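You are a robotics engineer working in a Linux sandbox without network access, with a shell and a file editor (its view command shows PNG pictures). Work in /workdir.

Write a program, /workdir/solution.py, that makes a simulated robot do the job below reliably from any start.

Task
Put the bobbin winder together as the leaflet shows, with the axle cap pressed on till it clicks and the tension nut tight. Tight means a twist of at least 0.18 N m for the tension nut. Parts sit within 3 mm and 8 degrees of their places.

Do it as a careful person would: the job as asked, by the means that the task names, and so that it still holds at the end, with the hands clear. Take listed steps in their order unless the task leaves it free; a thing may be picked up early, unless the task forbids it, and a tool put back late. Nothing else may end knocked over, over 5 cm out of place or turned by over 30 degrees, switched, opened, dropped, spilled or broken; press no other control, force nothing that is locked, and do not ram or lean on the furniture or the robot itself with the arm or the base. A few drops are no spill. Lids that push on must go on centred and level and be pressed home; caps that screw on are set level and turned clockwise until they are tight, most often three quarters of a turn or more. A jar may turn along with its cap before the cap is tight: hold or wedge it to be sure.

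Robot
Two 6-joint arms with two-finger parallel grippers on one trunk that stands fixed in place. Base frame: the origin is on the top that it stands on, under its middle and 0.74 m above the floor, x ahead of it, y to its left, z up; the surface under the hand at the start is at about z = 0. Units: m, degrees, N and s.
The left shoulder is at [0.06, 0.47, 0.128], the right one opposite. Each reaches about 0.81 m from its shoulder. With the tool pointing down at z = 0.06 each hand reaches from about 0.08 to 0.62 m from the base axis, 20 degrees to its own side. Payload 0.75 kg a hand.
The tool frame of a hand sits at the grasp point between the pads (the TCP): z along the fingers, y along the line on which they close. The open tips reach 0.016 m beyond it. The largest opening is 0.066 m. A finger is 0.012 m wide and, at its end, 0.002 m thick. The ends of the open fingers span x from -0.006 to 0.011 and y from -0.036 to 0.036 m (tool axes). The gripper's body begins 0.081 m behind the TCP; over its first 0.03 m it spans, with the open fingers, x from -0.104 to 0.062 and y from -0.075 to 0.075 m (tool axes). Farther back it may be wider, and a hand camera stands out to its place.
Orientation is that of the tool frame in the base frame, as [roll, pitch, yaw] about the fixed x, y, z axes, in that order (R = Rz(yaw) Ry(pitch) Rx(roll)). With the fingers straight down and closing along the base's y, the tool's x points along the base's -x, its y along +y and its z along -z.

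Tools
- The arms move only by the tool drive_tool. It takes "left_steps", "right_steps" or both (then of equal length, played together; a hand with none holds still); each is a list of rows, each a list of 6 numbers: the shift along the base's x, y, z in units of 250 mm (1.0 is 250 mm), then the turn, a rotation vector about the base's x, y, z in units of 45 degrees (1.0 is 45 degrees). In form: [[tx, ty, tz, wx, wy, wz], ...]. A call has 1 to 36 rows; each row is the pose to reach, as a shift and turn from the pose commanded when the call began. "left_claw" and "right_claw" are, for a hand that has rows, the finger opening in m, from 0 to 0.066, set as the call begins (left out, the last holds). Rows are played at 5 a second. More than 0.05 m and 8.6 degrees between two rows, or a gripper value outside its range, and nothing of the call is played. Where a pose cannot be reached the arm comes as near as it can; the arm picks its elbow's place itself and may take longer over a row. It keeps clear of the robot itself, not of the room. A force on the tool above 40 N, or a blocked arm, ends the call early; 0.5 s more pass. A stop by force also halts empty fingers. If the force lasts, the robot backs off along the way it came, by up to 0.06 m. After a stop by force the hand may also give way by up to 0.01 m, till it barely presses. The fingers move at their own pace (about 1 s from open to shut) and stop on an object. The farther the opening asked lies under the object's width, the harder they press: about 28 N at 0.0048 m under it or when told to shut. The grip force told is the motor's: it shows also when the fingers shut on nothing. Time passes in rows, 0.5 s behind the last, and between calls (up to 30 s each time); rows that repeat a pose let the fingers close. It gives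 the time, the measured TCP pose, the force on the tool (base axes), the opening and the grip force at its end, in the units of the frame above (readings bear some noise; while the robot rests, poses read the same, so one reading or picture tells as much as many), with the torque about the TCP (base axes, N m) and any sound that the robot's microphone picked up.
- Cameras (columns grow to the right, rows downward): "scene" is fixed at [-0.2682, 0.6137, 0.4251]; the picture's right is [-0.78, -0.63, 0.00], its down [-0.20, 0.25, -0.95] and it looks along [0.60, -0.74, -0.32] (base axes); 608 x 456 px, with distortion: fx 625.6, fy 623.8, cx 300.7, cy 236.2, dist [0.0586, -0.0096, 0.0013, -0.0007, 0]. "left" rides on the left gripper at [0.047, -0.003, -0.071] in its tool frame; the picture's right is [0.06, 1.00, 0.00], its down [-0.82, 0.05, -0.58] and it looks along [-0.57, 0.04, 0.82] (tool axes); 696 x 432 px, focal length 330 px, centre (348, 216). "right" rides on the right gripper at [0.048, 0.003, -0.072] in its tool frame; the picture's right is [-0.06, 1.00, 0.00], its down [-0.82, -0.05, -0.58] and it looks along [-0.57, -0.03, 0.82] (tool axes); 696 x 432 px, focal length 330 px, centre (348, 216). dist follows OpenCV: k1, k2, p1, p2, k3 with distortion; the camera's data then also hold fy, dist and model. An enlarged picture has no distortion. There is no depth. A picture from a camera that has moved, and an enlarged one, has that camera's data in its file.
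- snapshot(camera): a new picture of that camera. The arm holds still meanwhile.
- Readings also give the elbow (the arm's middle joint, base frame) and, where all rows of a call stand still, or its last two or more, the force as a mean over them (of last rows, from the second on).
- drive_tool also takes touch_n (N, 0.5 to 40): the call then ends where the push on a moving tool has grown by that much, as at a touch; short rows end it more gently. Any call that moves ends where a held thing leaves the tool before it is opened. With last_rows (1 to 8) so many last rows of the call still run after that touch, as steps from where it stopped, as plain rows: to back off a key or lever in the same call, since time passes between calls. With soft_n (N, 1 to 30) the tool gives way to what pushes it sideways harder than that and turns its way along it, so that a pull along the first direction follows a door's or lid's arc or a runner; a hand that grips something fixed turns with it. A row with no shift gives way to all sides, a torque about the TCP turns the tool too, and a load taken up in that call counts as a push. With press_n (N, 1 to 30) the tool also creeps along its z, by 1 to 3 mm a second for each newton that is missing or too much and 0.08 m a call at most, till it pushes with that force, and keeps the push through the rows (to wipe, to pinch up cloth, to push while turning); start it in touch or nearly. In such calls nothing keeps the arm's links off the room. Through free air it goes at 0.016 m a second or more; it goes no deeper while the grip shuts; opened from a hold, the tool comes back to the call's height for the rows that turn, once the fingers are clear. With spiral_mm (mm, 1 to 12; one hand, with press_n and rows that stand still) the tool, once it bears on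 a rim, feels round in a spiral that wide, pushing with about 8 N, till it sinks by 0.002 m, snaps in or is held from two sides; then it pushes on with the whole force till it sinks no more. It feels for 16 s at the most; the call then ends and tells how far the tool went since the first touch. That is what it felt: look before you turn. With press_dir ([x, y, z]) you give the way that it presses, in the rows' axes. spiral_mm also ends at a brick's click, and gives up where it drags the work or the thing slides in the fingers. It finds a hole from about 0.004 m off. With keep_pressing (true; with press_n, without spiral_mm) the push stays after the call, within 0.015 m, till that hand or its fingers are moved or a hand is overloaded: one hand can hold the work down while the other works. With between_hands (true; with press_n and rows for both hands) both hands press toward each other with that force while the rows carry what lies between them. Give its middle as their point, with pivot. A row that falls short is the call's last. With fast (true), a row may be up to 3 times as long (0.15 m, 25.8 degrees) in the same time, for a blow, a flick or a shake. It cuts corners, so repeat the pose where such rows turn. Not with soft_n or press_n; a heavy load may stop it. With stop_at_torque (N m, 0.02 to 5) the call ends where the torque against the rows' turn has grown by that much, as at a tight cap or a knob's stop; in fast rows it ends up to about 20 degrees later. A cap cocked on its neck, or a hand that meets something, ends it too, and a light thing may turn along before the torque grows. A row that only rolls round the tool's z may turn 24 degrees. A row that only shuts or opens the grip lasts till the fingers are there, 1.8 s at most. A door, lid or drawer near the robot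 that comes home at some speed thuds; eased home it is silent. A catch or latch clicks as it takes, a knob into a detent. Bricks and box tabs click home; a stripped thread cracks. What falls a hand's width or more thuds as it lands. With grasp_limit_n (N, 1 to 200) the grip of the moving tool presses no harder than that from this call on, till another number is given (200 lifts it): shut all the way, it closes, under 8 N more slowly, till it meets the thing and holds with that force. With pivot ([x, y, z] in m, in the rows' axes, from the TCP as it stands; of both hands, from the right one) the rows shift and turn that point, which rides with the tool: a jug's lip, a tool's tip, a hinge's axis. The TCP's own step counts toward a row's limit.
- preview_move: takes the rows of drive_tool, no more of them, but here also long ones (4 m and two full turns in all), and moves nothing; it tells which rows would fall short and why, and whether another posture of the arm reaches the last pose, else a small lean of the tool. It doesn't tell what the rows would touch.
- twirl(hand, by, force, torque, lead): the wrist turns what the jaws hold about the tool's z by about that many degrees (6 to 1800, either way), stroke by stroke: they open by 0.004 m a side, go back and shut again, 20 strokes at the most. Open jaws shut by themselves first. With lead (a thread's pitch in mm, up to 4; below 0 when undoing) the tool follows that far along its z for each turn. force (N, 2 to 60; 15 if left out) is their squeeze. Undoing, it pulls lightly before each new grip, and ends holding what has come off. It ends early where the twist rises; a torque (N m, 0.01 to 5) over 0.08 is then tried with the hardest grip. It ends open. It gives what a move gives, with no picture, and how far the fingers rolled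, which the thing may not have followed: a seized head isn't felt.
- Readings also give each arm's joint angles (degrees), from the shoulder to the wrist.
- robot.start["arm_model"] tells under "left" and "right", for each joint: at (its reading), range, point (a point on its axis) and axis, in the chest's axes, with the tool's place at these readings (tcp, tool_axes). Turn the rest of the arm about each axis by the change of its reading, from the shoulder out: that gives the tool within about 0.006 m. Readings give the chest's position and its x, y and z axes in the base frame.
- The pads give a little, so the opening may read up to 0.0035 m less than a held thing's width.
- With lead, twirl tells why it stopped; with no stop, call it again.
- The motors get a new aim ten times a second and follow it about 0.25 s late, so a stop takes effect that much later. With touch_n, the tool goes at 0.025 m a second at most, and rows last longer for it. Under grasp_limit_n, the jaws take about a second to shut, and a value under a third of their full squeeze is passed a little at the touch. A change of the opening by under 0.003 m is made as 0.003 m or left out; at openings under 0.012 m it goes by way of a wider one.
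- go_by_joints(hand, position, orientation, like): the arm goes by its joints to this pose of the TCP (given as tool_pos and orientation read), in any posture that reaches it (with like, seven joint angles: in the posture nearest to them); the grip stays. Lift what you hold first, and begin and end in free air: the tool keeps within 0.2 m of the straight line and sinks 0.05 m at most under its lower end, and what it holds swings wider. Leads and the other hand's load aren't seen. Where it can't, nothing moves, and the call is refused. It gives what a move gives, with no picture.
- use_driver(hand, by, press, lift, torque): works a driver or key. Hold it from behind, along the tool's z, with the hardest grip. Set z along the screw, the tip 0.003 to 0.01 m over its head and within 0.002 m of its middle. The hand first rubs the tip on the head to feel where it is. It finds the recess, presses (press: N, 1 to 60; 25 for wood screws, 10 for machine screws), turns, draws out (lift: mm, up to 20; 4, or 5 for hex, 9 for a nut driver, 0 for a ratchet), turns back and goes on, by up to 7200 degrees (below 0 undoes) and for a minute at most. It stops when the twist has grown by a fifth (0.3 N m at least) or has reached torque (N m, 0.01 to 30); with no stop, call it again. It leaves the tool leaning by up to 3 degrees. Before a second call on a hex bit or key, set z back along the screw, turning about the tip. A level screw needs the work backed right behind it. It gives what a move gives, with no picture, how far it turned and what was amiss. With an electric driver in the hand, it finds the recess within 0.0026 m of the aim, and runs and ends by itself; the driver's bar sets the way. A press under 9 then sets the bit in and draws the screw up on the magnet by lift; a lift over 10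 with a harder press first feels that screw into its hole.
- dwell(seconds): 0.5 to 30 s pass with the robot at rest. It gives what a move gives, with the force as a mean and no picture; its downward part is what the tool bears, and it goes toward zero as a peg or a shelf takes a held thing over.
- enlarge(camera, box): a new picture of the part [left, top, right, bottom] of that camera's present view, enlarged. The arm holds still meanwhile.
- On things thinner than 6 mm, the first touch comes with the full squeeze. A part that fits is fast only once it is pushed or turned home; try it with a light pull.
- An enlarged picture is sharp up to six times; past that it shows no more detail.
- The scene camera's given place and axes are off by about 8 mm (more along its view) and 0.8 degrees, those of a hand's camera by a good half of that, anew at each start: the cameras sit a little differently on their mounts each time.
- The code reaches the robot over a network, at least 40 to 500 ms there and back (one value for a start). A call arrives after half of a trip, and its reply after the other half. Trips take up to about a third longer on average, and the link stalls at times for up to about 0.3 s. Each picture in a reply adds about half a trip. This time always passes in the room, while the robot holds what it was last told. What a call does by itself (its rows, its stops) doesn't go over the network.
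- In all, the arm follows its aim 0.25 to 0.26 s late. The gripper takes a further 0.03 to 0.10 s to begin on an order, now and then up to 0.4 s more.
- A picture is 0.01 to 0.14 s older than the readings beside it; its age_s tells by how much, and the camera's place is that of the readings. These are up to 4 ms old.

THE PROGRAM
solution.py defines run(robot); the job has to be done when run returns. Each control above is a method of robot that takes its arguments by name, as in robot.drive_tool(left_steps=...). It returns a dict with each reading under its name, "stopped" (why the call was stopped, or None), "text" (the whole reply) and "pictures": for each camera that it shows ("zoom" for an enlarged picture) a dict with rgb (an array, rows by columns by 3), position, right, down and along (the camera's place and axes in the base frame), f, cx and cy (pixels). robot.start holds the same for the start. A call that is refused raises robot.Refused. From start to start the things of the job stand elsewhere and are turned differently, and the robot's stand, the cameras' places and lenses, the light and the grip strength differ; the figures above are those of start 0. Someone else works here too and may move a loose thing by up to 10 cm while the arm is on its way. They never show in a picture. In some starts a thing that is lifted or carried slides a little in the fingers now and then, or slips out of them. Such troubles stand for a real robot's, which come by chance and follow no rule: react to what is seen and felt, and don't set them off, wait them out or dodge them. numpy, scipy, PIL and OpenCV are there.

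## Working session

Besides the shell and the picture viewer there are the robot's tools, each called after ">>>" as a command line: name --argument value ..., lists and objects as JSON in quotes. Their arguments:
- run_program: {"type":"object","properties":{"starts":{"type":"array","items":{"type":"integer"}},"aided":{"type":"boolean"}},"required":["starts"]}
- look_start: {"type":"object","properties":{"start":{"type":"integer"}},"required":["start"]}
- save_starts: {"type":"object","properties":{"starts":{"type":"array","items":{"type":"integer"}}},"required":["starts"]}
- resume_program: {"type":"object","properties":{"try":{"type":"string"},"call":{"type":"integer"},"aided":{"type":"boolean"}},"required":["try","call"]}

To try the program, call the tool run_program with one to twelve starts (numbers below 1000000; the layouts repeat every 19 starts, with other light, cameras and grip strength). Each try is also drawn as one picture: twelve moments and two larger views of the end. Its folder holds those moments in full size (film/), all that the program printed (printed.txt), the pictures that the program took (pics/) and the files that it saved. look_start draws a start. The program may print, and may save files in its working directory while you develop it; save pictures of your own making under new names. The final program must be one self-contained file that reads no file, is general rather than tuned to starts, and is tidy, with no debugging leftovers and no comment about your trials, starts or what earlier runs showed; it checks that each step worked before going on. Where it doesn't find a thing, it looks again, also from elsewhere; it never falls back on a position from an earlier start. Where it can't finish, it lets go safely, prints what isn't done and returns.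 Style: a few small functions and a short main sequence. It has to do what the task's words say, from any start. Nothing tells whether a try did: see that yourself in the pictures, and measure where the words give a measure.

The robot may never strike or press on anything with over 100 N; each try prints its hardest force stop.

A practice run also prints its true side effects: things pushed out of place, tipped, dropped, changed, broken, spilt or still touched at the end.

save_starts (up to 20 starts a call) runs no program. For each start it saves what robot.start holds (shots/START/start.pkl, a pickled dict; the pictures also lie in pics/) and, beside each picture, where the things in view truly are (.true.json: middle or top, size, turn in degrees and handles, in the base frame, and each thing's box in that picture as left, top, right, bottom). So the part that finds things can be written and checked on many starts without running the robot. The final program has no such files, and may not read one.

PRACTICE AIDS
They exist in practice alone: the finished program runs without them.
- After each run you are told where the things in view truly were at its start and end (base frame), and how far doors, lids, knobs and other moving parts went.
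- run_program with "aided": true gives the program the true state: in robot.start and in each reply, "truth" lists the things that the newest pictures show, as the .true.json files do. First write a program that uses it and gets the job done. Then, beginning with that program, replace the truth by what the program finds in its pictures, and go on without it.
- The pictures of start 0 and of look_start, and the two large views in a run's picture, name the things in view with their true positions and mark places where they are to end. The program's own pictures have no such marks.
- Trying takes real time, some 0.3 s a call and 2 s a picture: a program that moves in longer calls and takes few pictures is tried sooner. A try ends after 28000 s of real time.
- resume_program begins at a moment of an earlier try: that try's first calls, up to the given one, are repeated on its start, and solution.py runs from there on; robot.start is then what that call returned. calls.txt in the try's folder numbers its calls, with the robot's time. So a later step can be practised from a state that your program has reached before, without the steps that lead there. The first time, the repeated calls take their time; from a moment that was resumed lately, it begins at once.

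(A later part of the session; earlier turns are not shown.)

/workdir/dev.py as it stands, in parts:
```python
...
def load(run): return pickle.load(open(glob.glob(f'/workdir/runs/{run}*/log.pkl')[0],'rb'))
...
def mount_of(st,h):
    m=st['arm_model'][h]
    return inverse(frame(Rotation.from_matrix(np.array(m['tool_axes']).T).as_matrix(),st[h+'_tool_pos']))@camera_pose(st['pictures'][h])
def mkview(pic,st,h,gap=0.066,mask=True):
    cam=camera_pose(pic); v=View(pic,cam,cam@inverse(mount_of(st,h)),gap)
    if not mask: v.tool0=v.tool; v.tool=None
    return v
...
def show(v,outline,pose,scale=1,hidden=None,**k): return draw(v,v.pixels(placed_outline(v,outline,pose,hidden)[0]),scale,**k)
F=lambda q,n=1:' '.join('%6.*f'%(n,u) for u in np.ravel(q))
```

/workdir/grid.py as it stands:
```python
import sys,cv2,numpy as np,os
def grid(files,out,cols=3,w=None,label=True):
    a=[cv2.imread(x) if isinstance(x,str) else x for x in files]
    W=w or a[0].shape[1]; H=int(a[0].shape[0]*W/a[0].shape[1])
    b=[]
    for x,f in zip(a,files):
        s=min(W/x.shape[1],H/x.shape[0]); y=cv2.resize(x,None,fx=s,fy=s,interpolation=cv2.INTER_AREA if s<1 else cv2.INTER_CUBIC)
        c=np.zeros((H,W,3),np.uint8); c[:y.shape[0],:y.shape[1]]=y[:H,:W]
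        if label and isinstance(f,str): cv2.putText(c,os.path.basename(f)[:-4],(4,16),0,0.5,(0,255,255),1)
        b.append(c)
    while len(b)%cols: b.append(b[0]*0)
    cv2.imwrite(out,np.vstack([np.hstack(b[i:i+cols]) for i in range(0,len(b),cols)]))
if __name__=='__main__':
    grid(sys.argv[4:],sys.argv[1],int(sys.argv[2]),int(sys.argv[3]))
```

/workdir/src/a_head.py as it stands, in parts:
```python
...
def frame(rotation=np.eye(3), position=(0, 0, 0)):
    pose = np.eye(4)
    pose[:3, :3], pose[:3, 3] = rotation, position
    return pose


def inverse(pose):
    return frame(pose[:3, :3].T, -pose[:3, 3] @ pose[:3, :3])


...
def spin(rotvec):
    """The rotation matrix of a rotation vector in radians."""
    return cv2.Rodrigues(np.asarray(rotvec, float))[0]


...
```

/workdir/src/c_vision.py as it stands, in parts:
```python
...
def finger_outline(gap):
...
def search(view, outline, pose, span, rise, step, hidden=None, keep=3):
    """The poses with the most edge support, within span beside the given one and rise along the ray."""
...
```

```bash
cd /workdir; cat src/a_head.py src/b_model.py src/c_vision.py dev.py
```

```text
"""Puts the bobbin winder together in the order of its leaflet.

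The hand cameras measure the fingers, the winder base and each part by fitting their outlines to
the edges in a picture. Lengths are in m unless they are multiplied by MM, angles in degrees unless
they are joint angles. A pose is a 4 x 4 matrix in the robot's base frame.
"""
from collections import namedtuple
from functools import cached_property

import cv2
import numpy as np
from scipy.ndimage import gaussian_filter1d, maximum_filter
from scipy.optimize import least_squares
from scipy.spatial.transform import Rotation

MM = 0.001
X, Y, Z = np.eye(3)


# ---------------------------------------------------------------- poses

def unit(v):
    return v / np.maximum(np.linalg.norm(v, axis=-1, keepdims=True), 1e-12)


def frame(rotation=np.eye(3), position=(0, 0, 0)):
    pose = np.eye(4)
    pose[:3, :3], pose[:3, 3] = rotation, position
    return pose


def inverse(pose):
    return frame(pose[:3, :3].T, -pose[:3, 3] @ pose[:3, :3])


def carry(pose, points):
    return np.asarray(points) @ pose[:3, :3].T + pose[:3, 3]


def shifted(pose, by):
    return frame(pose[:3, :3], pose[:3, 3] + by)


def spin(rotvec):
    """The rotation matrix of a rotation vector in radians."""
    return cv2.Rodrigues(np.asarray(rotvec, float))[0]


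def turn(axis, degrees):
    return spin(np.radians(degrees) * axis)


def turn_onto(a, b):
    """The least rotation that takes the direction a to the direction b."""
    axis = np.cross(a, b)
    return spin(unit(axis) * np.arctan2(np.linalg.norm(axis), a @ b))


def turned(pose, rotation, about):
    return frame(rotation @ pose[:3, :3], about + rotation @ (pose[:3, 3] - about))


def difference(a, b):
    """Shift and rotation vector that lead from pose a to pose b."""
    return np.r_[b[:3, 3] - a[:3, 3], Rotation.from_matrix(b[:3, :3] @ a[:3, :3].T).as_rotvec()]


def moved(pose, by):
    return frame(spin(by[3:]) @ pose[:3, :3], pose[:3, 3] + by[:3])


def angle(a, b):
    return np.degrees(np.arccos(np.clip(unit(a) @ unit(b), -1, 1)))


def heading(v):
    return np.degrees(np.arctan2(v[1], v[0]))


def wrapped(degrees):
    return (degrees + 180) % 360 - 180


def pointing_down(yaw=0.0, lean=0.0):
    """Tool axes: the hand camera faces along yaw, and lean tips the fingers back toward it."""
    return turn(Z, yaw) @ turn(Y, lean) @ np.diag([-1.0, 1.0, -1.0])


# ---------------------------------------------------------------- the things of the job

Pin = namedtuple("Pin", "foot radius top collar seat")


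def pin_in_mm(x, y, *sizes):
    return Pin(np.array([x, y, 0]) * MM, *np.multiply(sizes, MM))


# The winder base's frame is in the middle of its plate's top, x toward the axle.
PLATE, PLATE_ROUNDING, PLATE_TOP = np.array([220, 124, 18]) * MM, 3 * MM, 24 * MM
AXLE = pin_in_mm(52, 0, 5, 44.8, 11, 3.9)
STUB = pin_in_mm(-6, 0, 3, 23.6, 7, 3.9)
STUD = pin_in_mm(-62, -32, 3, 42.5, 8, 18)
SPOOL_PIN = pin_in_mm(-78, 32, 3, 52.8, 0, 0)
PINS = (AXLE, STUB, STUD, SPOOL_PIN)

FINGER_COVER = np.array([(6, 0, 16), (6, 2, 16), (14, 12, -12), (14, 300, -12), (-25, 300, -55), (-22, 2, -55), (-6, 0, 16)]) * MM
FINGER_EDGES = []

# ---------------------------------------------------------------- pictures

def camera_pose(picture):
    axes = np.array([picture["right"], picture["down"], picture["along"]]).T
    return frame(Rotation.from_matrix(axes).as_matrix(), picture["position"])


class View:
    """A picture with its camera and, for a hand camera, the pose and opening of that hand."""

    def __init__(self, picture, camera, tool=None, gap=0.0):
        self.rgb, self.camera, self.tool, self.gap = picture["rgb"], camera, tool, gap
        self.eye, self.f = camera[:3, 3], picture["f"]
        self.middle = np.array([picture["cx"], picture["cy"]]) - 0.5
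        self.size = np.array(self.rgb.shape[1::-1])
        if "dist" in picture:
            lens = np.array([[self.f, 0, self.middle[0]], [0, picture["fy"], self.middle[1]], [0, 0, 1]])
            pinhole = np.array([[self.f, 0, self.middle[0]], [0, self.f, self.middle[1]], [0, 0, 1]])
            self.rgb = cv2.undistort(self.rgb, lens, np.asarray(picture["dist"], float), None, pinhole)

    def depth(self, points):
        return np.maximum((points - self.eye) @ self.camera[:3, 2], 2 * MM)

    def pixels(self, points):
        across = (points - self.eye) @ self.camera[:3, :2]
        return self.middle + self.f * across / self.depth(points)[..., None]

    def on_level(self, pixels, height):
        """Where the rays through these pixels meet a level plane."""
        rays = (np.asarray(pixels) - self.middle) / self.f @ self.camera[:3, :2].T + self.camera[:3, 2]
        return self.eye + rays * (height - self.eye[2]) / np.minimum(rays[..., 2:], -0.01)

    @cached_property
    def colour(self):
        return cv2.GaussianBlur(self.rgb.astype(np.float32), (0, 0), 0.7)

    @cached_property
    def teal(self):
        red, green = self.colour[..., 0], self.colour[..., 1]
        return (green - red) / (cv2.GaussianBlur(green, (0, 0), 6) + 30)

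    @cached_property
    def finger_mask(self):
        mask = np.zeros(self.rgb.shape[:2], np.uint8)
        for side in (1, -1):
            corners = (FINGER_COVER + self.gap / 2 * Y) * [1, side, 1]
            cv2.fillPoly(mask, [self.pixels(carry(self.tool, corners)).astype(np.int32)], 1)
        return cv2.distanceTransform(1 - mask, cv2.DIST_L2, 3) < self.f * 0.011

    def shows(self, points):
        """Which points lie in the picture and not behind a finger."""
        pixels = self.pixels(points)
        shown = ((pixels > 3) & (pixels < self.size - 4)).all(-1)
        if self.tool is not None:
            column, row = np.moveaxis(np.clip(pixels, 0, self.size - 1).astype(int), -1, 0)
            shown &= ~self.finger_mask[row, column]
        return shown


def sample(image, pixels):
    pixels = np.asarray(pixels, np.float32)
    return cv2.remap(image, pixels[..., 0], pixels[..., 1], cv2.INTER_LINEAR, borderMode=cv2.BORDER_REPLICATE)


# ---------------------------------------------------------------- outlines
# An outline is an array with one row for each sample of an edge: its point, its tangent, the way
# out of the shape and what to look for there.

ANY_EDGE, TEAL_INSIDE, TEAL_OUTSIDE = 0, 1, -1


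def samples(points, tangents, outward, kind):
    return np.hstack([*np.broadcast_arrays(points, tangents, outward), np.full((len(points), 1), kind)])


def circle(middle, radius, count, kind=ANY_EDGE):
    angles = (np.arange(count) + 0.5) * 2 * np.pi / count
    outward = np.stack([np.cos(angles), np.sin(angles), 0 * angles], 1)
    return samples(middle + radius * outward, np.cross(Z, outward), outward, kind)


def flank(a, b, radius, eye, toward, count, kind=ANY_EDGE):
    """One side of the silhouette of a rod from a to b."""
    along = unit(b - a)
    to_eye = eye - a - along * ((eye - a) @ along)
    across = unit(np.cross(along, to_eye))
    share = min(radius / np.linalg.norm(to_eye), 1.0)
    outward = unit(to_eye) * share + across * np.sign(across @ toward) * np.sqrt(1 - share ** 2)
    points = a + np.outer((np.arange(count) + 0.5) / count, b - a)
    return samples(points + radius * outward, along, outward, kind)


def behind(points, eye, drums):
    """Which points upright drums (x, y, radius, bottom, top) hide from the eye."""
    rays, hidden = eye - points, np.zeros(len(points), bool)
    rise = np.where(abs(rays[:, 2]) < 1e-9, 1e-9, rays[:, 2])
    for x, y, radius, bottom, top in drums:
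        ends = np.sort([(bottom - points[:, 2]) / rise, (top - points[:, 2]) / rise], axis=0)
        first, last = np.maximum(ends[0], 0), np.minimum(ends[1], 1)
        offsets = points[:, :2] - [x, y]
        nearest = np.clip(-(offsets * rays[:, :2]).sum(1) / ((rays[:, :2] ** 2).sum(1) + 1e-12), first, last)
        hidden |= (last > first) & (np.linalg.norm(offsets + nearest[:, None] * rays[:, :2], axis=1) < radius)
    return hidden


def part_outline(part, eye):
    rows = [circle(height * Z, radius, int(np.clip(radius / MM * 5, 20, 100))) for radius, height in part.rings]
    for radius, bottom, top in part.drums:
        count = int((top - bottom) / (1.6 * MM))
        if count >= 3 and np.linalg.norm(eye[:2]) > 1.3 * radius:
            rows += [flank(bottom * Z, top * Z, radius, eye, side * np.cross(Z, eye), count) for side in (1, -1)]
    rows = np.vstack(rows)
    solid = [(0, 0, radius - 0.15 * MM, bottom + 0.1 * MM, top - 0.1 * MM) for radius, bottom, top in part.drums]
    return rows[~behind(rows[:, :3], eye, solid)]


def base_outline(eye, fitted=()):
    """The rim of the plate and the bright faces of its pins, but not what fitted parts cover."""
    rows, half = [], PLATE[:2] / 2 - PLATE_ROUNDING
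    for k, (out, along) in enumerate(((X, Y), (Y, X))):
        for side in (1, -1):
            middle, reach = side * half[k] * out - PLATE_ROUNDING * Z, (half[1 - k] - 4 * MM) * along
            if side * eye[k] < half[k] + 2 * PLATE_ROUNDING:
                rows.append(flank(middle - reach, middle + reach, PLATE_ROUNDING, eye, side * out + Z,
                                  (36, 60)[k], TEAL_INSIDE))
    solid = []
    for pin in PINS:
        rows.append(circle(pin.foot + (pin.top - MM) * Z, pin.radius, 20, TEAL_OUTSIDE))
        if pin.collar:
            rows.append(circle(pin.foot + pin.seat * Z, pin.collar, 44, TEAL_OUTSIDE))
        solid.append((*pin.foot[:2], pin.radius + MM, 0, pin.top - 3 * MM))
    solid += [(*part.pin.foot[:2], part.radius + 2 * MM, 0, part.seat + part.height + 4 * MM) for part in fitted]
    rows = np.vstack(rows)
    return rows[~behind(rows[:, :3], eye, solid)]


def finger_outline(gap):
    rows = []
    for a, b, outward, count in FINGER_EDGES:
        points = (a + np.outer((np.arange(count) + 0.5) / count, np.subtract(b, a))) * MM + gap / 2 * Y
        rows += [samples(points * mirror, unit(np.subtract(b, a)) * mirror, np.multiply(outward, mirror), ANY_EDGE)
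                 for mirror in ([1, 1, 1], [1, -1, 1])]
    return np.vstack(rows)


# ---------------------------------------------------------------- fitting outlines to pictures

Fit = namedtuple("Fit", "pose share count spread")


def placed_outline(view, outline, pose, hidden=None):
    """The samples that the view shows: their points, their normals in the picture and their kinds."""
    rows = outline(carry(inverse(pose), view.eye))
    points = carry(pose, rows[:, :3])
    shown = view.shows(points)
    if hidden:
        shown &= ~hidden(view, points)
    rows, points = rows[shown], points[shown]
    pixels = view.pixels(points)
    tangents, outward = (view.pixels(points + 1e-4 * rows[:, k:k + 3] @ pose[:3, :3].T) - pixels for k in (3, 6))
    normals = unit(tangents[:, ::-1] * [-1, 1])
    return points, normals * np.where((normals * outward).sum(1) < 0, -1, 1)[:, None], rows[:, 9]


def nearest_edges(view, points, normals, kinds, reach):
    """Pixels of the best edge along each normal, and which samples found one."""
    pixels = view.pixels(points)
    limits = np.maximum(reach * view.f / view.depth(points), 2.0)[:, None]
    steps = np.arange(-np.ceil(limits.max()) - 3, np.ceil(limits.max()) + 3.1, 0.5)
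    lines = pixels[:, None] + steps[:, None] * normals[:, None]
    beside = (normals[:, ::-1] * [-1, 1])[:, None]

    def slopes(image):
        return 2 * gaussian_filter1d(sum(sample(image, lines + k * beside) for k in (-1.5, 0, 1.5)) / 3, 1.6, 1, 1)

    if kinds.any():
        strength = -slopes(view.teal) * kinds[:, None] / 0.009
    else:
        strength = np.linalg.norm(slopes(view.colour), axis=2) / 2.2
    peaks = (strength >= np.roll(strength, 1, 1)) & (strength > np.roll(strength, -1, 1))
    peaks &= (strength > 1) & (abs(steps) <= limits)
    best = np.clip((peaks * np.sqrt(abs(strength)) * np.exp(-0.5 * (steps / limits) ** 2)).argmax(1), 1, len(steps) - 2)
    a, b, c = (strength[np.arange(len(best)), best + k] for k in (-1, 0, 1))
    offsets = steps[best] + np.clip(0.25 * (a - c) / np.minimum(a - 2 * b + c, -1e-9), -0.25, 0.25)
    return pixels + offsets[:, None] * normals, peaks.any(1)


def misfits(view, pose, local, normals, edges):
    """How far samples lie from their edges, the derivative by the pose, and the noise, all in m."""
    points = carry(pose, local)
    pixels, scale = view.pixels(points), view.depth(points) / view.f
    by_shift = np.c_[normals, -((pixels - view.middle) * normals).sum(1) / view.f] @ view.camera[:3, :3].T
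    return (((pixels - edges) * normals).sum(1) * scale, np.c_[by_shift, np.cross(points - pose[:3, 3], by_shift)],
            np.hypot(0.3 * scale, 0.05 * MM))


def fit(views, outline, pose, reaches, hidden=None, tilt=5.0, shift=0.02):
    """Draws the pose onto the edges, looking for them within each reach (mm) in turn.

    tilt and shift tell how far the given pose may be off. The fit holds the pose, the share and
    count of samples that lie on an edge, and the covariance of the pose.
    """
    guess, prior = pose, np.diag(np.r_[[shift] * 3, [np.radians(tilt)] * 3] ** -2.0)
    for reach in np.multiply(reaches, MM):
        matches, shown = [], 0
        for view in views:
            points, normals, kinds = placed_outline(view, outline, pose, hidden)
            if len(points):
                edges, found = nearest_edges(view, points, normals, kinds, reach)
                matches.append((view, carry(inverse(pose), points[found]), normals[found], edges[found]))
                shown += len(points)
        if not matches:
            return Fit(pose, 0.0, 0, np.linalg.inv(prior))
        for _ in range(4):
            errors, slopes, noise = map(np.concatenate, zip(*(misfits(m[0], pose, *m[1:]) for m in matches)))
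            width = np.maximum(reach / 4, 1.5 * noise)
            weights = 1 / (1 + (errors / width) ** 2) ** 2 / (2 * width) ** 2
            stiffness = (slopes.T * weights) @ slopes + prior
            pose = moved(pose, np.linalg.solve(stiffness, prior @ difference(pose, guess) - slopes.T @ (weights * errors)))
    count = int((abs(errors) < 2.5 * noise).sum())
    return Fit(pose, count / shown, count, np.linalg.inv(stiffness))


def edge_support(view, points, normals, kinds, shifts, step):
    """For each shift of the samples, how well edges run along them (0 to 1)."""
    blur = max(0.6 * step * view.f / view.depth(points).mean(), 0.8)
    places = points + shifts[:, None]
    pixels, (nx, ny) = view.pixels(places), normals.T
    if kinds.any():
        image = cv2.GaussianBlur(view.teal, (0, 0), blur)
        gx, gy = (sample(cv2.Sobel(image, -1, *d) / 8, pixels) for d in ((1, 0), (0, 1)))
        strength = (-(gx * nx + gy * ny) * kinds - abs(gx * ny - gy * nx)) * blur / 0.03
    else:
        gx, gy = (cv2.Sobel(np.log(view.colour + 20), -1, *d) / 8 for d in ((1, 0), (0, 1)))
        tensor = cv2.GaussianBlur(np.dstack([(gx * gx).sum(2), (gx * gy).sum(2), (gy * gy).sum(2)]), (0, 0), blur)
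        xx, xy, yy = np.moveaxis(sample(tensor, pixels), -1, 0)
        across = np.maximum(xx * nx * nx + 2 * xy * nx * ny + yy * ny * ny, 0)
        strength = (np.sqrt(across) - np.sqrt(np.maximum(xx + yy - across, 0))) * np.sqrt(blur) / 0.05
    strength = np.maximum(strength, 0)
    return (strength / (1 + strength) * view.shows(places)).mean(1)


def search(view, outline, pose, span, rise, step, hidden=None, keep=3):
    """The poses with the most edge support, within span beside the given one and rise along the ray."""
    points, normals, kinds = placed_outline(view, outline, pose, hidden)
    if len(points) < 10:
        return []
    ray = unit(pose[:3, 3] - view.eye)
    beside = unit(np.cross(view.camera[:3, 1], ray))
    counts = int(span / step), int(span / step), int(rise / (5 * step))
    grid = np.stack(np.meshgrid(*(np.arange(-n, n + 1) for n in counts), indexing="ij"), -1)
    shifts = grid @ (step * np.array([beside, np.cross(ray, beside), 5 * ray]))
    every = slice(None, None, max(1, len(points) // 70))
    scores = edge_support(view, points[every], normals[every], kinds[every], shifts.reshape(-1, 3), step)
    scores = scores.reshape(grid.shape[:3])
    peaks = scores == maximum_filter(scores, (5, 5, 9))
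    return [shifted(pose, shift) for shift in shifts[peaks][np.argsort(-scores[peaks])[:keep]]]


import glob,pickle,os
exec(''.join(open(f).read() for f in sorted(glob.glob('/workdir/src/[a-c]_*.py'))))
from grid import grid
def load(run): return pickle.load(open(glob.glob(f'/workdir/runs/{run}*/log.pkl')[0],'rb'))
def rpose(r,h): return frame(Rotation.from_euler('xyz',r[h+'_orientation'],degrees=True).as_matrix(),r[h+'_tool_pos'])
def mount_of(st,h):
    m=st['arm_model'][h]
    return inverse(frame(Rotation.from_matrix(np.array(m['tool_axes']).T).as_matrix(),st[h+'_tool_pos']))@camera_pose(st['pictures'][h])
def mkview(pic,st,h,gap=0.066,mask=True):
    cam=camera_pose(pic); v=View(pic,cam,cam@inverse(mount_of(st,h)),gap)
    if not mask: v.tool0=v.tool; v.tool=None
    return v
def draw(v,pts,scale=1,col=(0,0,255),im=None):
    if im is None: im=cv2.resize(v.rgb[...,::-1],None,fx=scale,fy=scale,interpolation=cv2.INTER_CUBIC)
    for p in pts:
        if np.all(abs(p)<3000): cv2.circle(im,tuple(((p+.5)*scale*16-8).astype(int)),14,col,-1,cv2.LINE_AA,4)
    return im
def show(v,outline,pose,scale=1,hidden=None,**k): return draw(v,v.pixels(placed_outline(v,outline,pose,hidden)[0]),scale,**k)
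F=lambda q,n=1:' '.join('%6.*f'%(n,u) for u in np.ravel(q))
```

```bash
cd /workdir; cat lib0.py kin0.py mfing.py; cat solution.py | tail -60
```

```text
import numpy as np, cv2, pickle, json
from scipy.spatial.transform import Rotation as Rot
def pose(r,h):
    return np.array(r[h+'_tool_pos'],float), Rot.from_euler('xyz',r[h+'_orientation'],degrees=True).as_matrix()
def down(yaw=0,tilt=0):
    return Rot.from_euler('z',yaw,degrees=True).as_matrix()@Rot.from_euler('y',tilt,degrees=True).as_matrix()@np.diag([-1.,1,-1])
class B:
    def __init__(s,robot):
        s.rb=robot; s.r=robot.start; s.log=[]
    def rec(s,kind,r,**k):
        s.log.append((kind,k,{a:b for a,b in r.items()}))
        return r
    def rel(s,h,d,w=(0,0,0),n=None,hold=0,**k):
        d=np.array(d,float);w=np.array(w,float)
        n=n or int(max(1,np.ceil(np.linalg.norm(d)/0.03),np.ceil(np.degrees(np.linalg.norm(w))/7)))
        rows=[list(d*(i+1)/n/0.25)+list(np.degrees(w)*(i+1)/n/45) for i in range(n)]
        rows+= [rows[-1]]*hold
        s.r=s.rb.drive_tool(**{h+'_steps':rows},**k)
        if s.r['stopped']: print('STOP',s.r['stopped'])
        return s.rec('move',s.r,h=h,d=d,w=w)
    def go(s,h,p,R,it=2,**k):
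        for i in range(it):
            p0,R0=pose(s.r,h)
            s.rel(h,np.array(p)-p0,Rot.from_matrix(R@R0.T).as_rotvec(),**k)
        return s.r
    def snap(s,c,tag=''):
        return s.rec('snap',s.rb.snapshot(camera=c),c=c,tag=tag)['pictures'][c]
    def zoom(s,c,box,tag=''):
        return s.rec('zoom',s.rb.enlarge(camera=c,box=[int(x) for x in box]),c=c,tag=tag)['pictures']['zoom']
    def save(s):
        pickle.dump((s.rb.start,s.log),open('log.pkl','wb'))
def truth(r,name):
    return [t for t in r['truth'] if t['name']==name]
def proj(p,c):
    d=np.array(c)-p['position']; return np.array([p['cx']+p['f']*d@p['right']/(d@p['along']), p['cy']+p['f']*d@p['down']/(d@p['along'])])
def zoomat(b,h,p,c,mag,tag=''):
    u,v=proj(p,c); H,W=p['rgb'].shape[:2]; w=W/2/mag; hh=H/2/mag
    u=np.clip(u,w,W-w); v=np.clip(v,hh,H-hh)
    return b.zoom(h,[u-w,v-hh,u+w,v+hh],tag)
def lookpose(c,yaw,tilt,dist,up=12):
    R=down(yaw,tilt); cam=np.array([0.047,0,-0.071]); a=np.radians(35-up)
    d=np.array([-np.sin(a),0,np.cos(a)])
    return np.array(c)-R@(cam+d*dist),R
import numpy as np
from scipy.spatial.transform import Rotation as Rot
J=[0,1,3,4,5,6]
class Kin:
    def __init__(s,st,h):
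        m=st['arm_model'][h]; c=np.array(st['chest position'])
        s.at=np.radians(m['at'])[J]; s.pt=np.array(m['point'])[J]+c; s.ax=np.array(m['axis'])[J]; s.ax/=np.linalg.norm(s.ax,axis=1)[:,None]
        s.tcp=np.array(m['tcp'])+c; s.R=Rot.from_matrix(np.array(m['tool_axes']).T).as_matrix()
    def fk(s,q):
        R=np.eye(3); t=np.zeros(3); A=[];P=[]
        for j in range(6):
            A.append(R@s.ax[j]);P.append(R@s.pt[j]+t)
            Q=Rot.from_rotvec(s.ax[j]*(q[j]-s.at[j])).as_matrix()
            t=t+R@(s.pt[j]-Q@s.pt[j]); R=R@Q
        p=R@s.tcp+t; A=np.array(A);P=np.array(P)
        return p,R@s.R,np.vstack([np.cross(A,p-P).T,A.T])
    def ik(s,p,R,q):
        q=np.array(q,float)
        for i in range(8):
            p0,R0,Jm=s.fk(q); q+=np.linalg.solve(Jm,np.r_[p-p0,Rot.from_matrix(R@R0.T).as_rotvec()])
        return q
from dev import *
import dev
st,log=load('010')
views=[]
for k,a,r in log:
    if k=='move': gap=r['right_finger_gap']
    elif a['tag']=='gap' and gap>0.01: views.append(mkview(list(r['pictures'].values())[0],st,'right',gap,False))
print([v.gap for v in views], F(mount_of(st,'right')[:3,3]*1e3))
def setp(z):
    th,ox,oy,ix,iy,w=z
    dev.FINGER_EDGES[:]=[((6,th,16),(6+ox,th+oy,-4),(0,1,1),20),((-6,0,16),(-6-ix,iy,-24),(0,-1,0),24),((6,0,16),(-6,0,16),(0,-1,1),12),((6,0,16),(6,th,16),(1,0,1),3)]
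z=np.array([2,5,9,9,1.2,0]); dx=np.zeros(6)
def P(v,dx): return v.tool0@frame(spin(dx[3:]),dx[:3])
for reach in (8,6,4,2,1,.6,.6):
    setp(z); M=[]
    for v in views:
        rows=finger_outline(v.gap); pose=P(v,dx); sh=v.shows(carry(pose,rows[:,:3]))
        pts,n,kd=placed_outline(v,lambda e:rows,pose); e,f=nearest_edges(v,pts,n,kd,reach*MM); M.append((sh,n,e,f))
    def R(x):
        setp(x[:6]); return np.concatenate([((v.pixels(carry(P(v,x[6:]),finger_outline(v.gap)[sh,:3]))-e)*n).sum(1)[f] for v,(sh,n,e,f) in zip(views,M)]+[x[9:]/np.radians(.5)*.5,(x[:6]-[2,5,9,9,1.2,0])*.1])
    s=least_squares(R,np.r_[z,dx],loss='cauchy',f_scale=max(.4,reach),x_scale=[1]*6+[.001]*3+[.01]*3); z,dx=s.x[:6],s.x[6:]
    print(F(z,2),'|',F(dx[:3]*1e3,2),F(np.degrees(dx[3:]),2),np.median(abs(s.fun)))
setp(z)
grid([show(v,lambda e:finger_outline(v.gap),P(v,dx)) for v in (views[0],views[1],views[5],views[7])],'v/a.png',2)
import numpy as np, cv2, pickle, json
from scipy.spatial.transform import Rotation as Rot
def pose(r,h):
    return np.array(r[h+'_tool_pos'],float), Rot.from_euler('xyz',r[h+'_orientation'],degrees=True).as_matrix()
def down(yaw=0,tilt=0):
    return Rot.from_euler('z',yaw,degrees=True).as_matrix()@Rot.from_euler('y',tilt,degrees=True).as_matrix()@np.diag([-1.,1,-1])
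class B:
    def __init__(s,robot):
        s.rb=robot; s.r=robot.start; s.log=[]
    def rec(s,kind,r,**k):
        s.log.append((kind,k,{a:b for a,b in r.items()}))
        return r
    def rel(s,h,d,w=(0,0,0),n=None,hold=0,**k):
        d=np.array(d,float);w=np.array(w,float)
        n=n or int(max(1,np.ceil(np.linalg.norm(d)/0.03),np.ceil(np.degrees(np.linalg.norm(w))/7)))
        rows=[list(d*(i+1)/n/0.25)+list(np.degrees(w)*(i+1)/n/45) for i in range(n)]
        rows+= [rows[-1]]*hold
        s.r=s.rb.drive_tool(**{h+'_steps':rows},**k)
        if s.r['stopped']: print('STOP',s.r['stopped'])
        return s.rec('move',s.r,h=h,d=d,w=w)
    def go(s,h,p,R,it=2,**k):
        for i in range(it):
            p0,R0=pose(s.r,h)
            s.rel(h,np.array(p)-p0,Rot.from_matrix(R@R0.T).as_rotvec(),**k)
        return s.r
    def snap(s,c,tag=''):
        return s.rec('snap',s.rb.snapshot(camera=c),c=c,tag=tag)['pictures'][c]
    def zoom(s,c,box,tag=''):
        return s.rec('zoom',s.rb.enlarge(camera=c,box=[int(x) for x in box]),c=c,tag=tag)['pictures']['zoom']
    def save(s):
        pickle.dump((s.rb.start,s.log),open('log.pkl','wb'))
def truth(r,name):
    return [t for t in r['truth'] if t['name']==name]
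def proj(p,c):
    d=np.array(c)-p['position']; return np.array([p['cx']+p['f']*d@p['right']/(d@p['along']), p['cy']+p['f']*d@p['down']/(d@p['along'])])
def zoomat(b,h,p,c,mag,tag=''):
    u,v=proj(p,c); H,W=p['rgb'].shape[:2]; w=W/2/mag; hh=H/2/mag
    u=np.clip(u,w,W-w); v=np.clip(v,hh,H-hh)
    return b.zoom(h,[u-w,v-hh,u+w,v+hh],tag)
def lookpose(c,yaw,tilt,dist,up=12):
    R=down(yaw,tilt); cam=np.array([0.047,0,-0.071]); a=np.radians(35-up)
    d=np.array([-np.sin(a),0,np.cos(a)])
    return np.array(c)-R@(cam+d*dist),R
def run(robot):
    b=B(robot)
    T={t['name']:t for t in robot.start['truth']}
    c=np.array(T['winder base']['centre'])
    b.go('left',[0.25,0.3,0.25],down(),1)
    for h in ('right','left'):
        s=1 if h=='right' else -1
        for (x,y,z),yaw,tilt in (((0,0,.16),0,0),((0,0,.16),45,0),((0,-.03,.16),90,0),((0.02,-.03,.16),135,0),((0,0,.16),-45,0),((-.03,0.02,.12),0,0),((-.04,0,.25),0,0),((0.06,0,.2),0,25),
                 ((0,-.12,.14),60,0),((0.07,-.15,.16),100,0),((-.1,-.12,.14),40,0),((-.08,-.2,.2),60,0),((0.0,-.2,.12),90,-20),((-.08,-.05,.14),10,-20),((0,0,.16),0,0)):
            p=[c[0]+x,c[1]+s*y,z]
            b.go(h,p,down(s*yaw,tilt),1)
            b.snap(h,'base')
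        b.go(h,[0.28,-0.3*s,0.25],down(),1)
    b.save()
```

```bash
cd /workdir; python3 grid.py v/a.png 2 700 start0/pics/000_scene.png start0/pics/000_right.png start0/pics/000_left.png; cat grid.py; cat plot.py
```

```text
import sys,cv2,numpy as np,os
def grid(files,out,cols=3,w=None,label=True):
    a=[cv2.imread(x) if isinstance(x,str) else x for x in files]
    W=w or a[0].shape[1]; H=int(a[0].shape[0]*W/a[0].shape[1])
    b=[]
    for x,f in zip(a,files):
        s=min(W/x.shape[1],H/x.shape[0]); y=cv2.resize(x,None,fx=s,fy=s,interpolation=cv2.INTER_AREA if s<1 else cv2.INTER_CUBIC)
        c=np.zeros((H,W,3),np.uint8); c[:y.shape[0],:y.shape[1]]=y[:H,:W]
        if label and isinstance(f,str): cv2.putText(c,os.path.basename(f)[:-4],(4,16),0,0.5,(0,255,255),1)
        b.append(c)
    while len(b)%cols: b.append(b[0]*0)
    cv2.imwrite(out,np.vstack([np.hstack(b[i:i+cols]) for i in range(0,len(b),cols)]))
if __name__=='__main__':
    grid(sys.argv[4:],sys.argv[1],int(sys.argv[2]),int(sys.argv[3]))
import numpy as np,cv2
def plot(series,W=900,H=200,title=''):
    im=np.full((H,W,3),255,np.uint8)
    xs=np.concatenate([s[0] for s in series]); ys=np.concatenate([s[1] for s in series])
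    x0,x1,y0,y1=xs.min(),xs.max(),ys.min(),ys.max()
    cols=[(255,0,0),(0,0,255),(0,150,0),(200,0,200),(0,150,200),(0,0,0)]
    for k,(x,y) in enumerate(series):
        p=np.stack([10+(np.array(x)-x0)/(x1-x0+1e-9)*(W-20),H-10-(np.array(y)-y0)/(y1-y0+1e-9)*(H-30)],1).astype(int)
        cv2.polylines(im,[p],False,cols[k%6],1,cv2.LINE_AA)
        for q in p: cv2.circle(im,tuple(q),2,cols[k%6],-1)
    cv2.putText(im,f'{title} x[{x0:.2f},{x1:.2f}] y[{y0:.2f},{y1:.2f}]',(5,14),0,0.5,(0,0,0),1); cv2.rectangle(im,(0,0),(W-1,H-1),(150,150,150))
    return im
```

View /workdir/v/a.png

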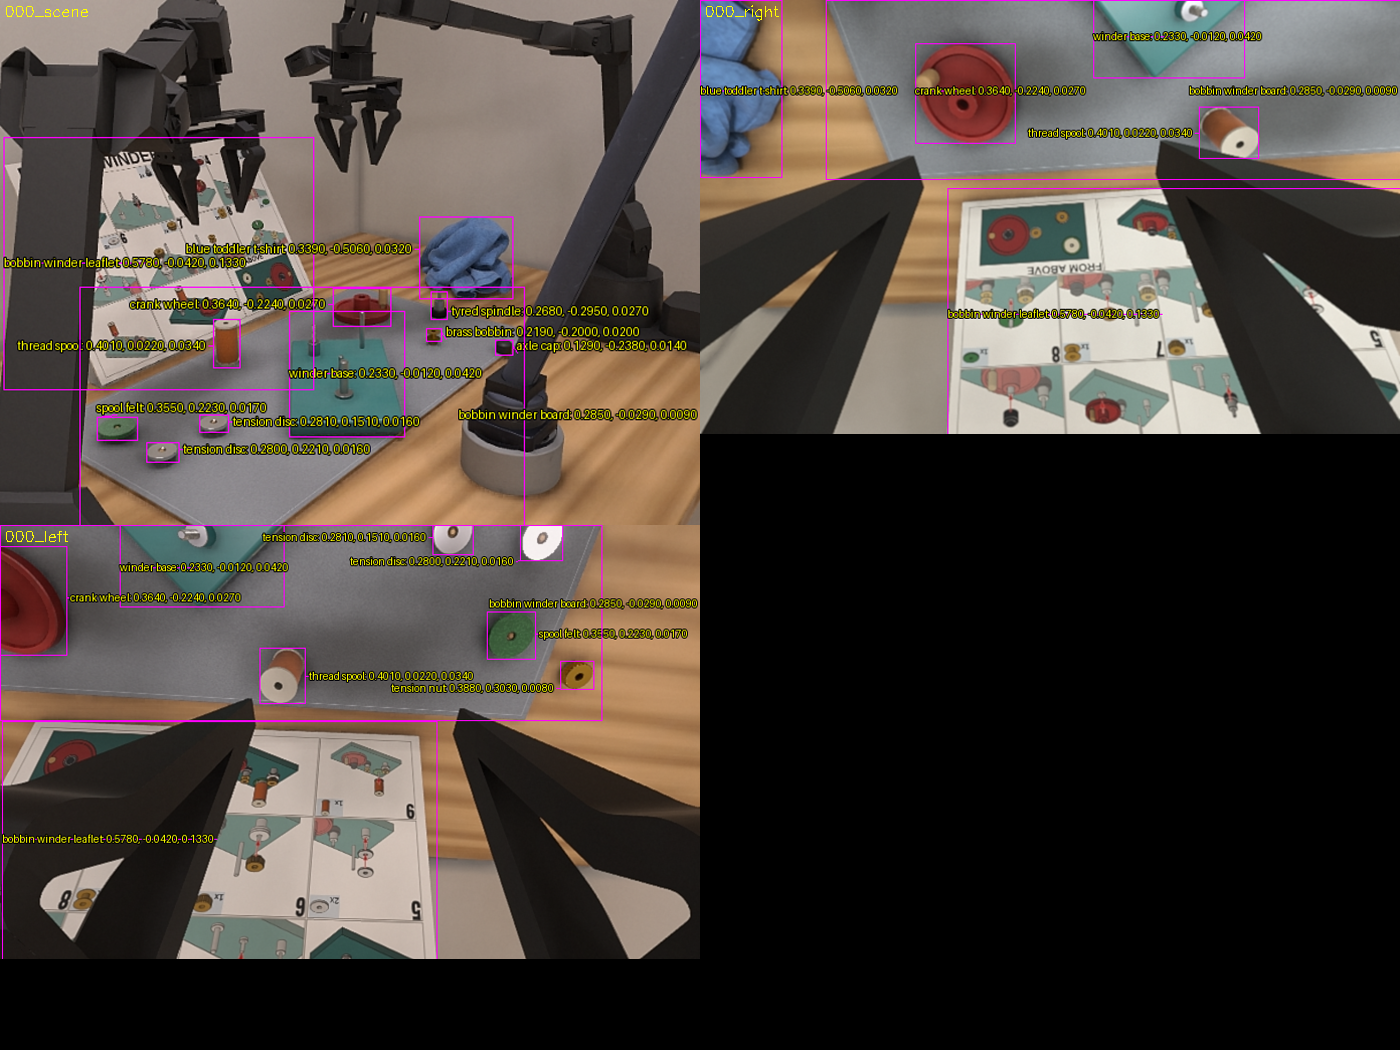

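```bash
cd /workdir; cat > t1.py <<'E'
from dev import *
ims=[]
for s in (0,3,7,12):
    st=pickle.load(open(f'shots/{s}/start.pkl','rb'))
    for h in ('right','left'):
        print(s,h,F(mount_of(st,h)[:3,3]*1e3),F(Rotation.from_matrix(mount_of(st,h)[:3,:3]).as_rotvec(degrees=True),2))
    im=st['pictures']['right']['rgb'][120:300,130:560,::-1].astype(float)
    im=(255*(im/255)**0.6).astype(np.uint8)
    ims.append(cv2.resize(im,None,fx=2,fy=2,interpolation=cv2.INTER_CUBIC))
grid(ims,'v/a.png',2)
E
python3 t1.py
```

```text
0 right   47.5    2.9  -71.9 -26.89 -28.49  90.20
0 left   47.2   -3.1  -70.6 -28.09 -26.39  83.61
3 right   47.5    2.8  -71.8 -26.94 -28.56  90.28
3 left   48.3   -2.8  -70.1 -28.15 -26.49  83.67
7 right   47.7    2.6  -72.0 -26.86 -28.51  90.13
7 left   47.8   -2.6  -70.7 -28.06 -26.43  83.53
12 right   47.4    2.9  -71.8 -26.91 -28.57  90.18
12 left   47.4   -3.0  -70.7 -28.10 -26.49  83.61
```

View /workdir/v/a.png

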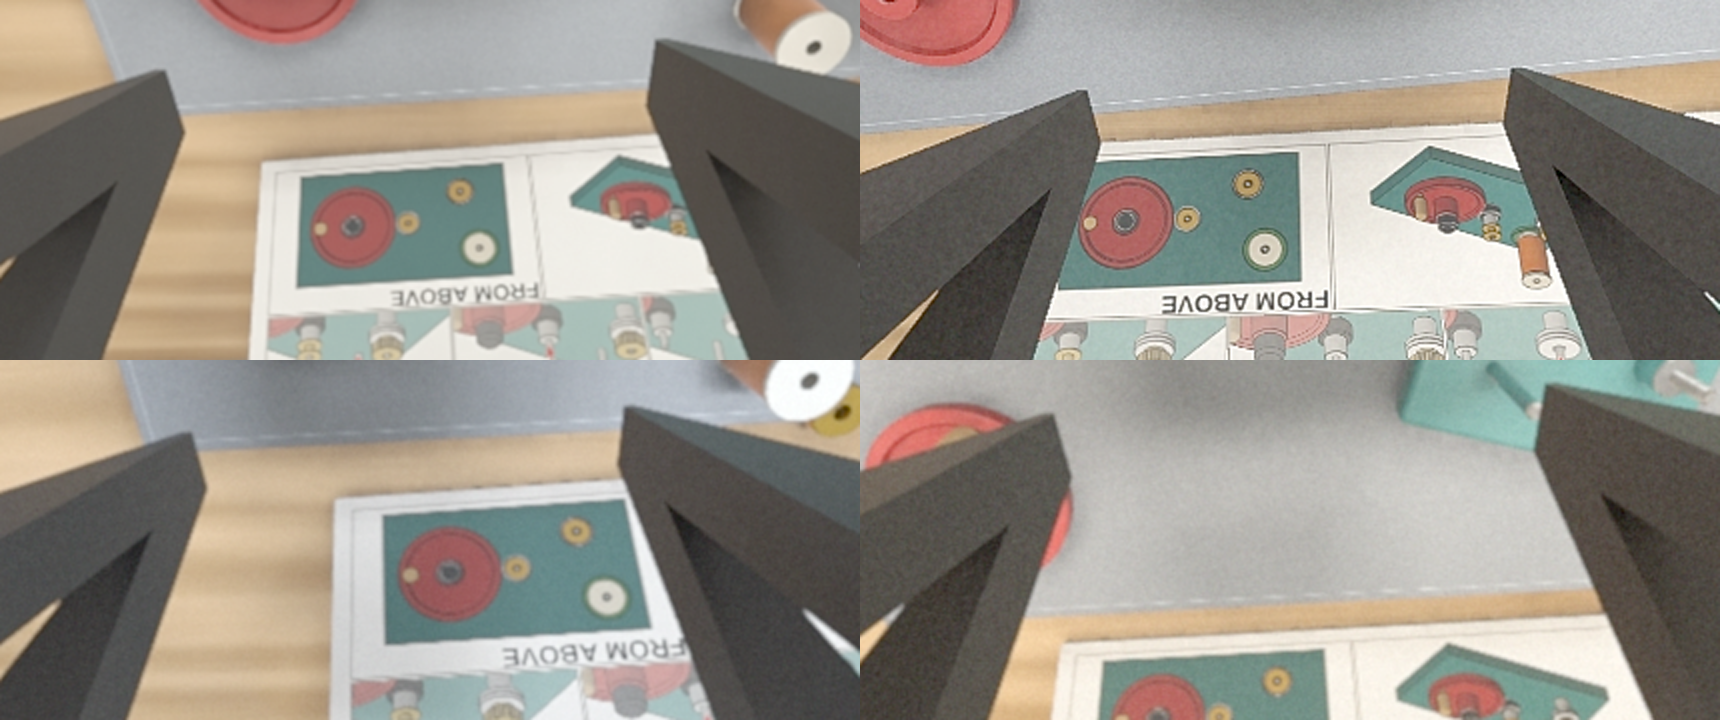

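```bash
cd /workdir; cat > mfing2.py <<'E'
from dev import *
import dev
st=pickle.load(open('shots/3/start.pkl','rb'))
print({k:(v if k!='rgb' else 0) for k,v in st['pictures']['left'].items()}, st['left_tool_pos'], st['arm_model']['left']['tool_axes'],st['arm_model']['left']['tcp'])
V=[]
for s in range(19):
    st=pickle.load(open(f'shots/{s}/start.pkl','rb'))
    for h in ('right','left'):
        V.append(mkview(st['pictures'][h],st,h,st[h+'_finger_gap'],False))
def setp(z):
    th,ox,oy,ix,iy,w,sl=z
    a=(w,0,16+sl); b=(-w,0,16-sl); c=(w,th,16+sl)
    dev.FINGER_EDGES[:]=[(c,(w+ox,th+oy,-4),(0,1,1),16),(b,(-w-ix,iy,-14),(0,-1,0),18),(a,b,(0,-1,1),12),(a,c,(1,0,1),2)]
z=np.array([1.5,5,9,6,1.2,6,0.]); D=np.zeros((len(V),6))
def P(v,dx): return v.tool0@frame(spin(dx[3:]),dx[:3])
# coarse: darkness search
for i,v in enumerate(V):
    setp(z); rows=finger_outline(v.gap)
    c=search(v,lambda e:rows,v.tool0,0.009,0.014,0.0007)
    fs=[fit([v],lambda e:rows,p,(3,2,1,.6),tilt=.3) for p in c]
    f=max(fs,key=lambda f:f.share); d=inverse(v.tool0)@f.pose; D[i,:3]=d[:3,3]
    print(i,F(D[i,:3]*1e3),[round(f.share,2) for f in fs])
pickle.dump(D,open('X.pkl','wb'))
grid([show(V[i],lambda e:finger_outline(V[i].gap),P(V[i],D[i]))[100:350,100:600] for i in range(12)],'v/a.png',3)
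E
time python3 mfing2.py
```

```text
{'position': array([0.2583, 0.1752, 0.3594]), 'right': array([-0.0553,  0.9983,  0.0181]), 'down': array([0.8239, 0.0354, 0.5656]), 'along': array([ 0.564 ,  0.0462, -0.8245]), 'f': 330.1, 'cx': 348.0, 'cy': 216.0, 'age_s': 0.031, 'rgb': 0} [0.3057, 0.179, 0.2887] [[-0.9999, 0.0034, 0.0135], [0.0036, 0.9999, 0.0168], [-0.0135, 0.0168, -0.9998]] [0.3059, 0.1791, 0.1605]
0    6.2   -2.5   -6.3 [0.52, 0.41, 0.28]
1   -7.9    2.5    2.9 [0.56, 0.15, 0.19]
2   -0.2   -5.4   -0.3 [0.52, 0.33, 0.36]
3   -4.4    5.0   13.3 [0.45, 0.55, 0.32]
4    2.5   -0.4   -1.8 [0.53, 0.51, 0.27]
5   -5.5   -6.3   11.9 [0.48, 0.47, 0.49]
6   -2.3    0.1    2.9 [0.55, 0.41, 0.42]
7   15.7    5.6   -6.0 [0.5, 0.26, 0.31]
8    1.0   -3.0   -5.2 [0.53, 0.29, 0.34]
9   -0.3    1.2   -3.1 [0.52, 0.4, 0.4]
10    3.4    0.3   -3.3 [0.48, 0.47, 0.32]
11    7.0    2.3   -7.5 [0.52, 0.44, 0.3]
12   -4.0    0.1    1.5 [0.52, 0.33, 0.31]
13    0.1    0.2    1.8 [0.48, 0.4, 0.35]
14    1.2   -3.7    3.8 [0.51, 0.31, 0.3]
15    7.4   -0.2   -7.7 [0.42, 0.21, 0.18]
16    6.2   -1.0   -0.1 [0.41, 0.43, 0.35]
17    0.7    0.4    4.2 [0.49, 0.38, 0.34]
18   -0.0    0.6    1.6 [0.55, 0.39, 0.38]
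19   -8.6    7.4   13.1 [0.49, 0.5, 0.35]
20    6.0   -3.6    8.7 [0.49, 0.4, 0.34]
21   -0.5   -1.5    0.9 [0.5, 0.4, 0.33]
22   -3.3   -1.4    9.4 [0.49, 0.39, 0.44]
23    1.3    3.2    0.4 [0.5, 0.4, 0.35]
24   -0.9   -6.9   15.2 [0.38, 0.4, 0.26]
25    3.1   -7.7    4.8 [0.48, 0.54, 0.32]
26   -4.3    4.8   11.2 [0.52, 0.53, 0.38]
27   -3.3   -1.2    9.2 [0.51, 0.4, 0.38]
28   -2.8    2.3   16.8 [0.44, 0.53, 0.39]
29    2.3    1.2   -4.3 [0.54, 0.38, 0.31]
30    0.4   -0.8   -5.8 [0.55, 0.34, 0.35]
31   -0.4    7.3    7.6 [0.41, 0.49, 0.31]
32    3.1   -0.9   -7.1 [0.49, 0.48, 0.32]
33    3.0   -3.0   -2.3 [0.47, 0.34, 0.45]
34   -7.5    6.1   10.6 [0.45, 0.47, 0.51]
35   -2.3   -2.0    4.4 [0.55, 0.51, 0.39]
36   -3.9   -1.3    7.7 [0.43, 0.5, 0.28]
37    4.0   -0.8   -1.5 [0.44, 0.44, 0.24]
real	0m4.393s
user	0m3.944s
sys	0m0.692s
```

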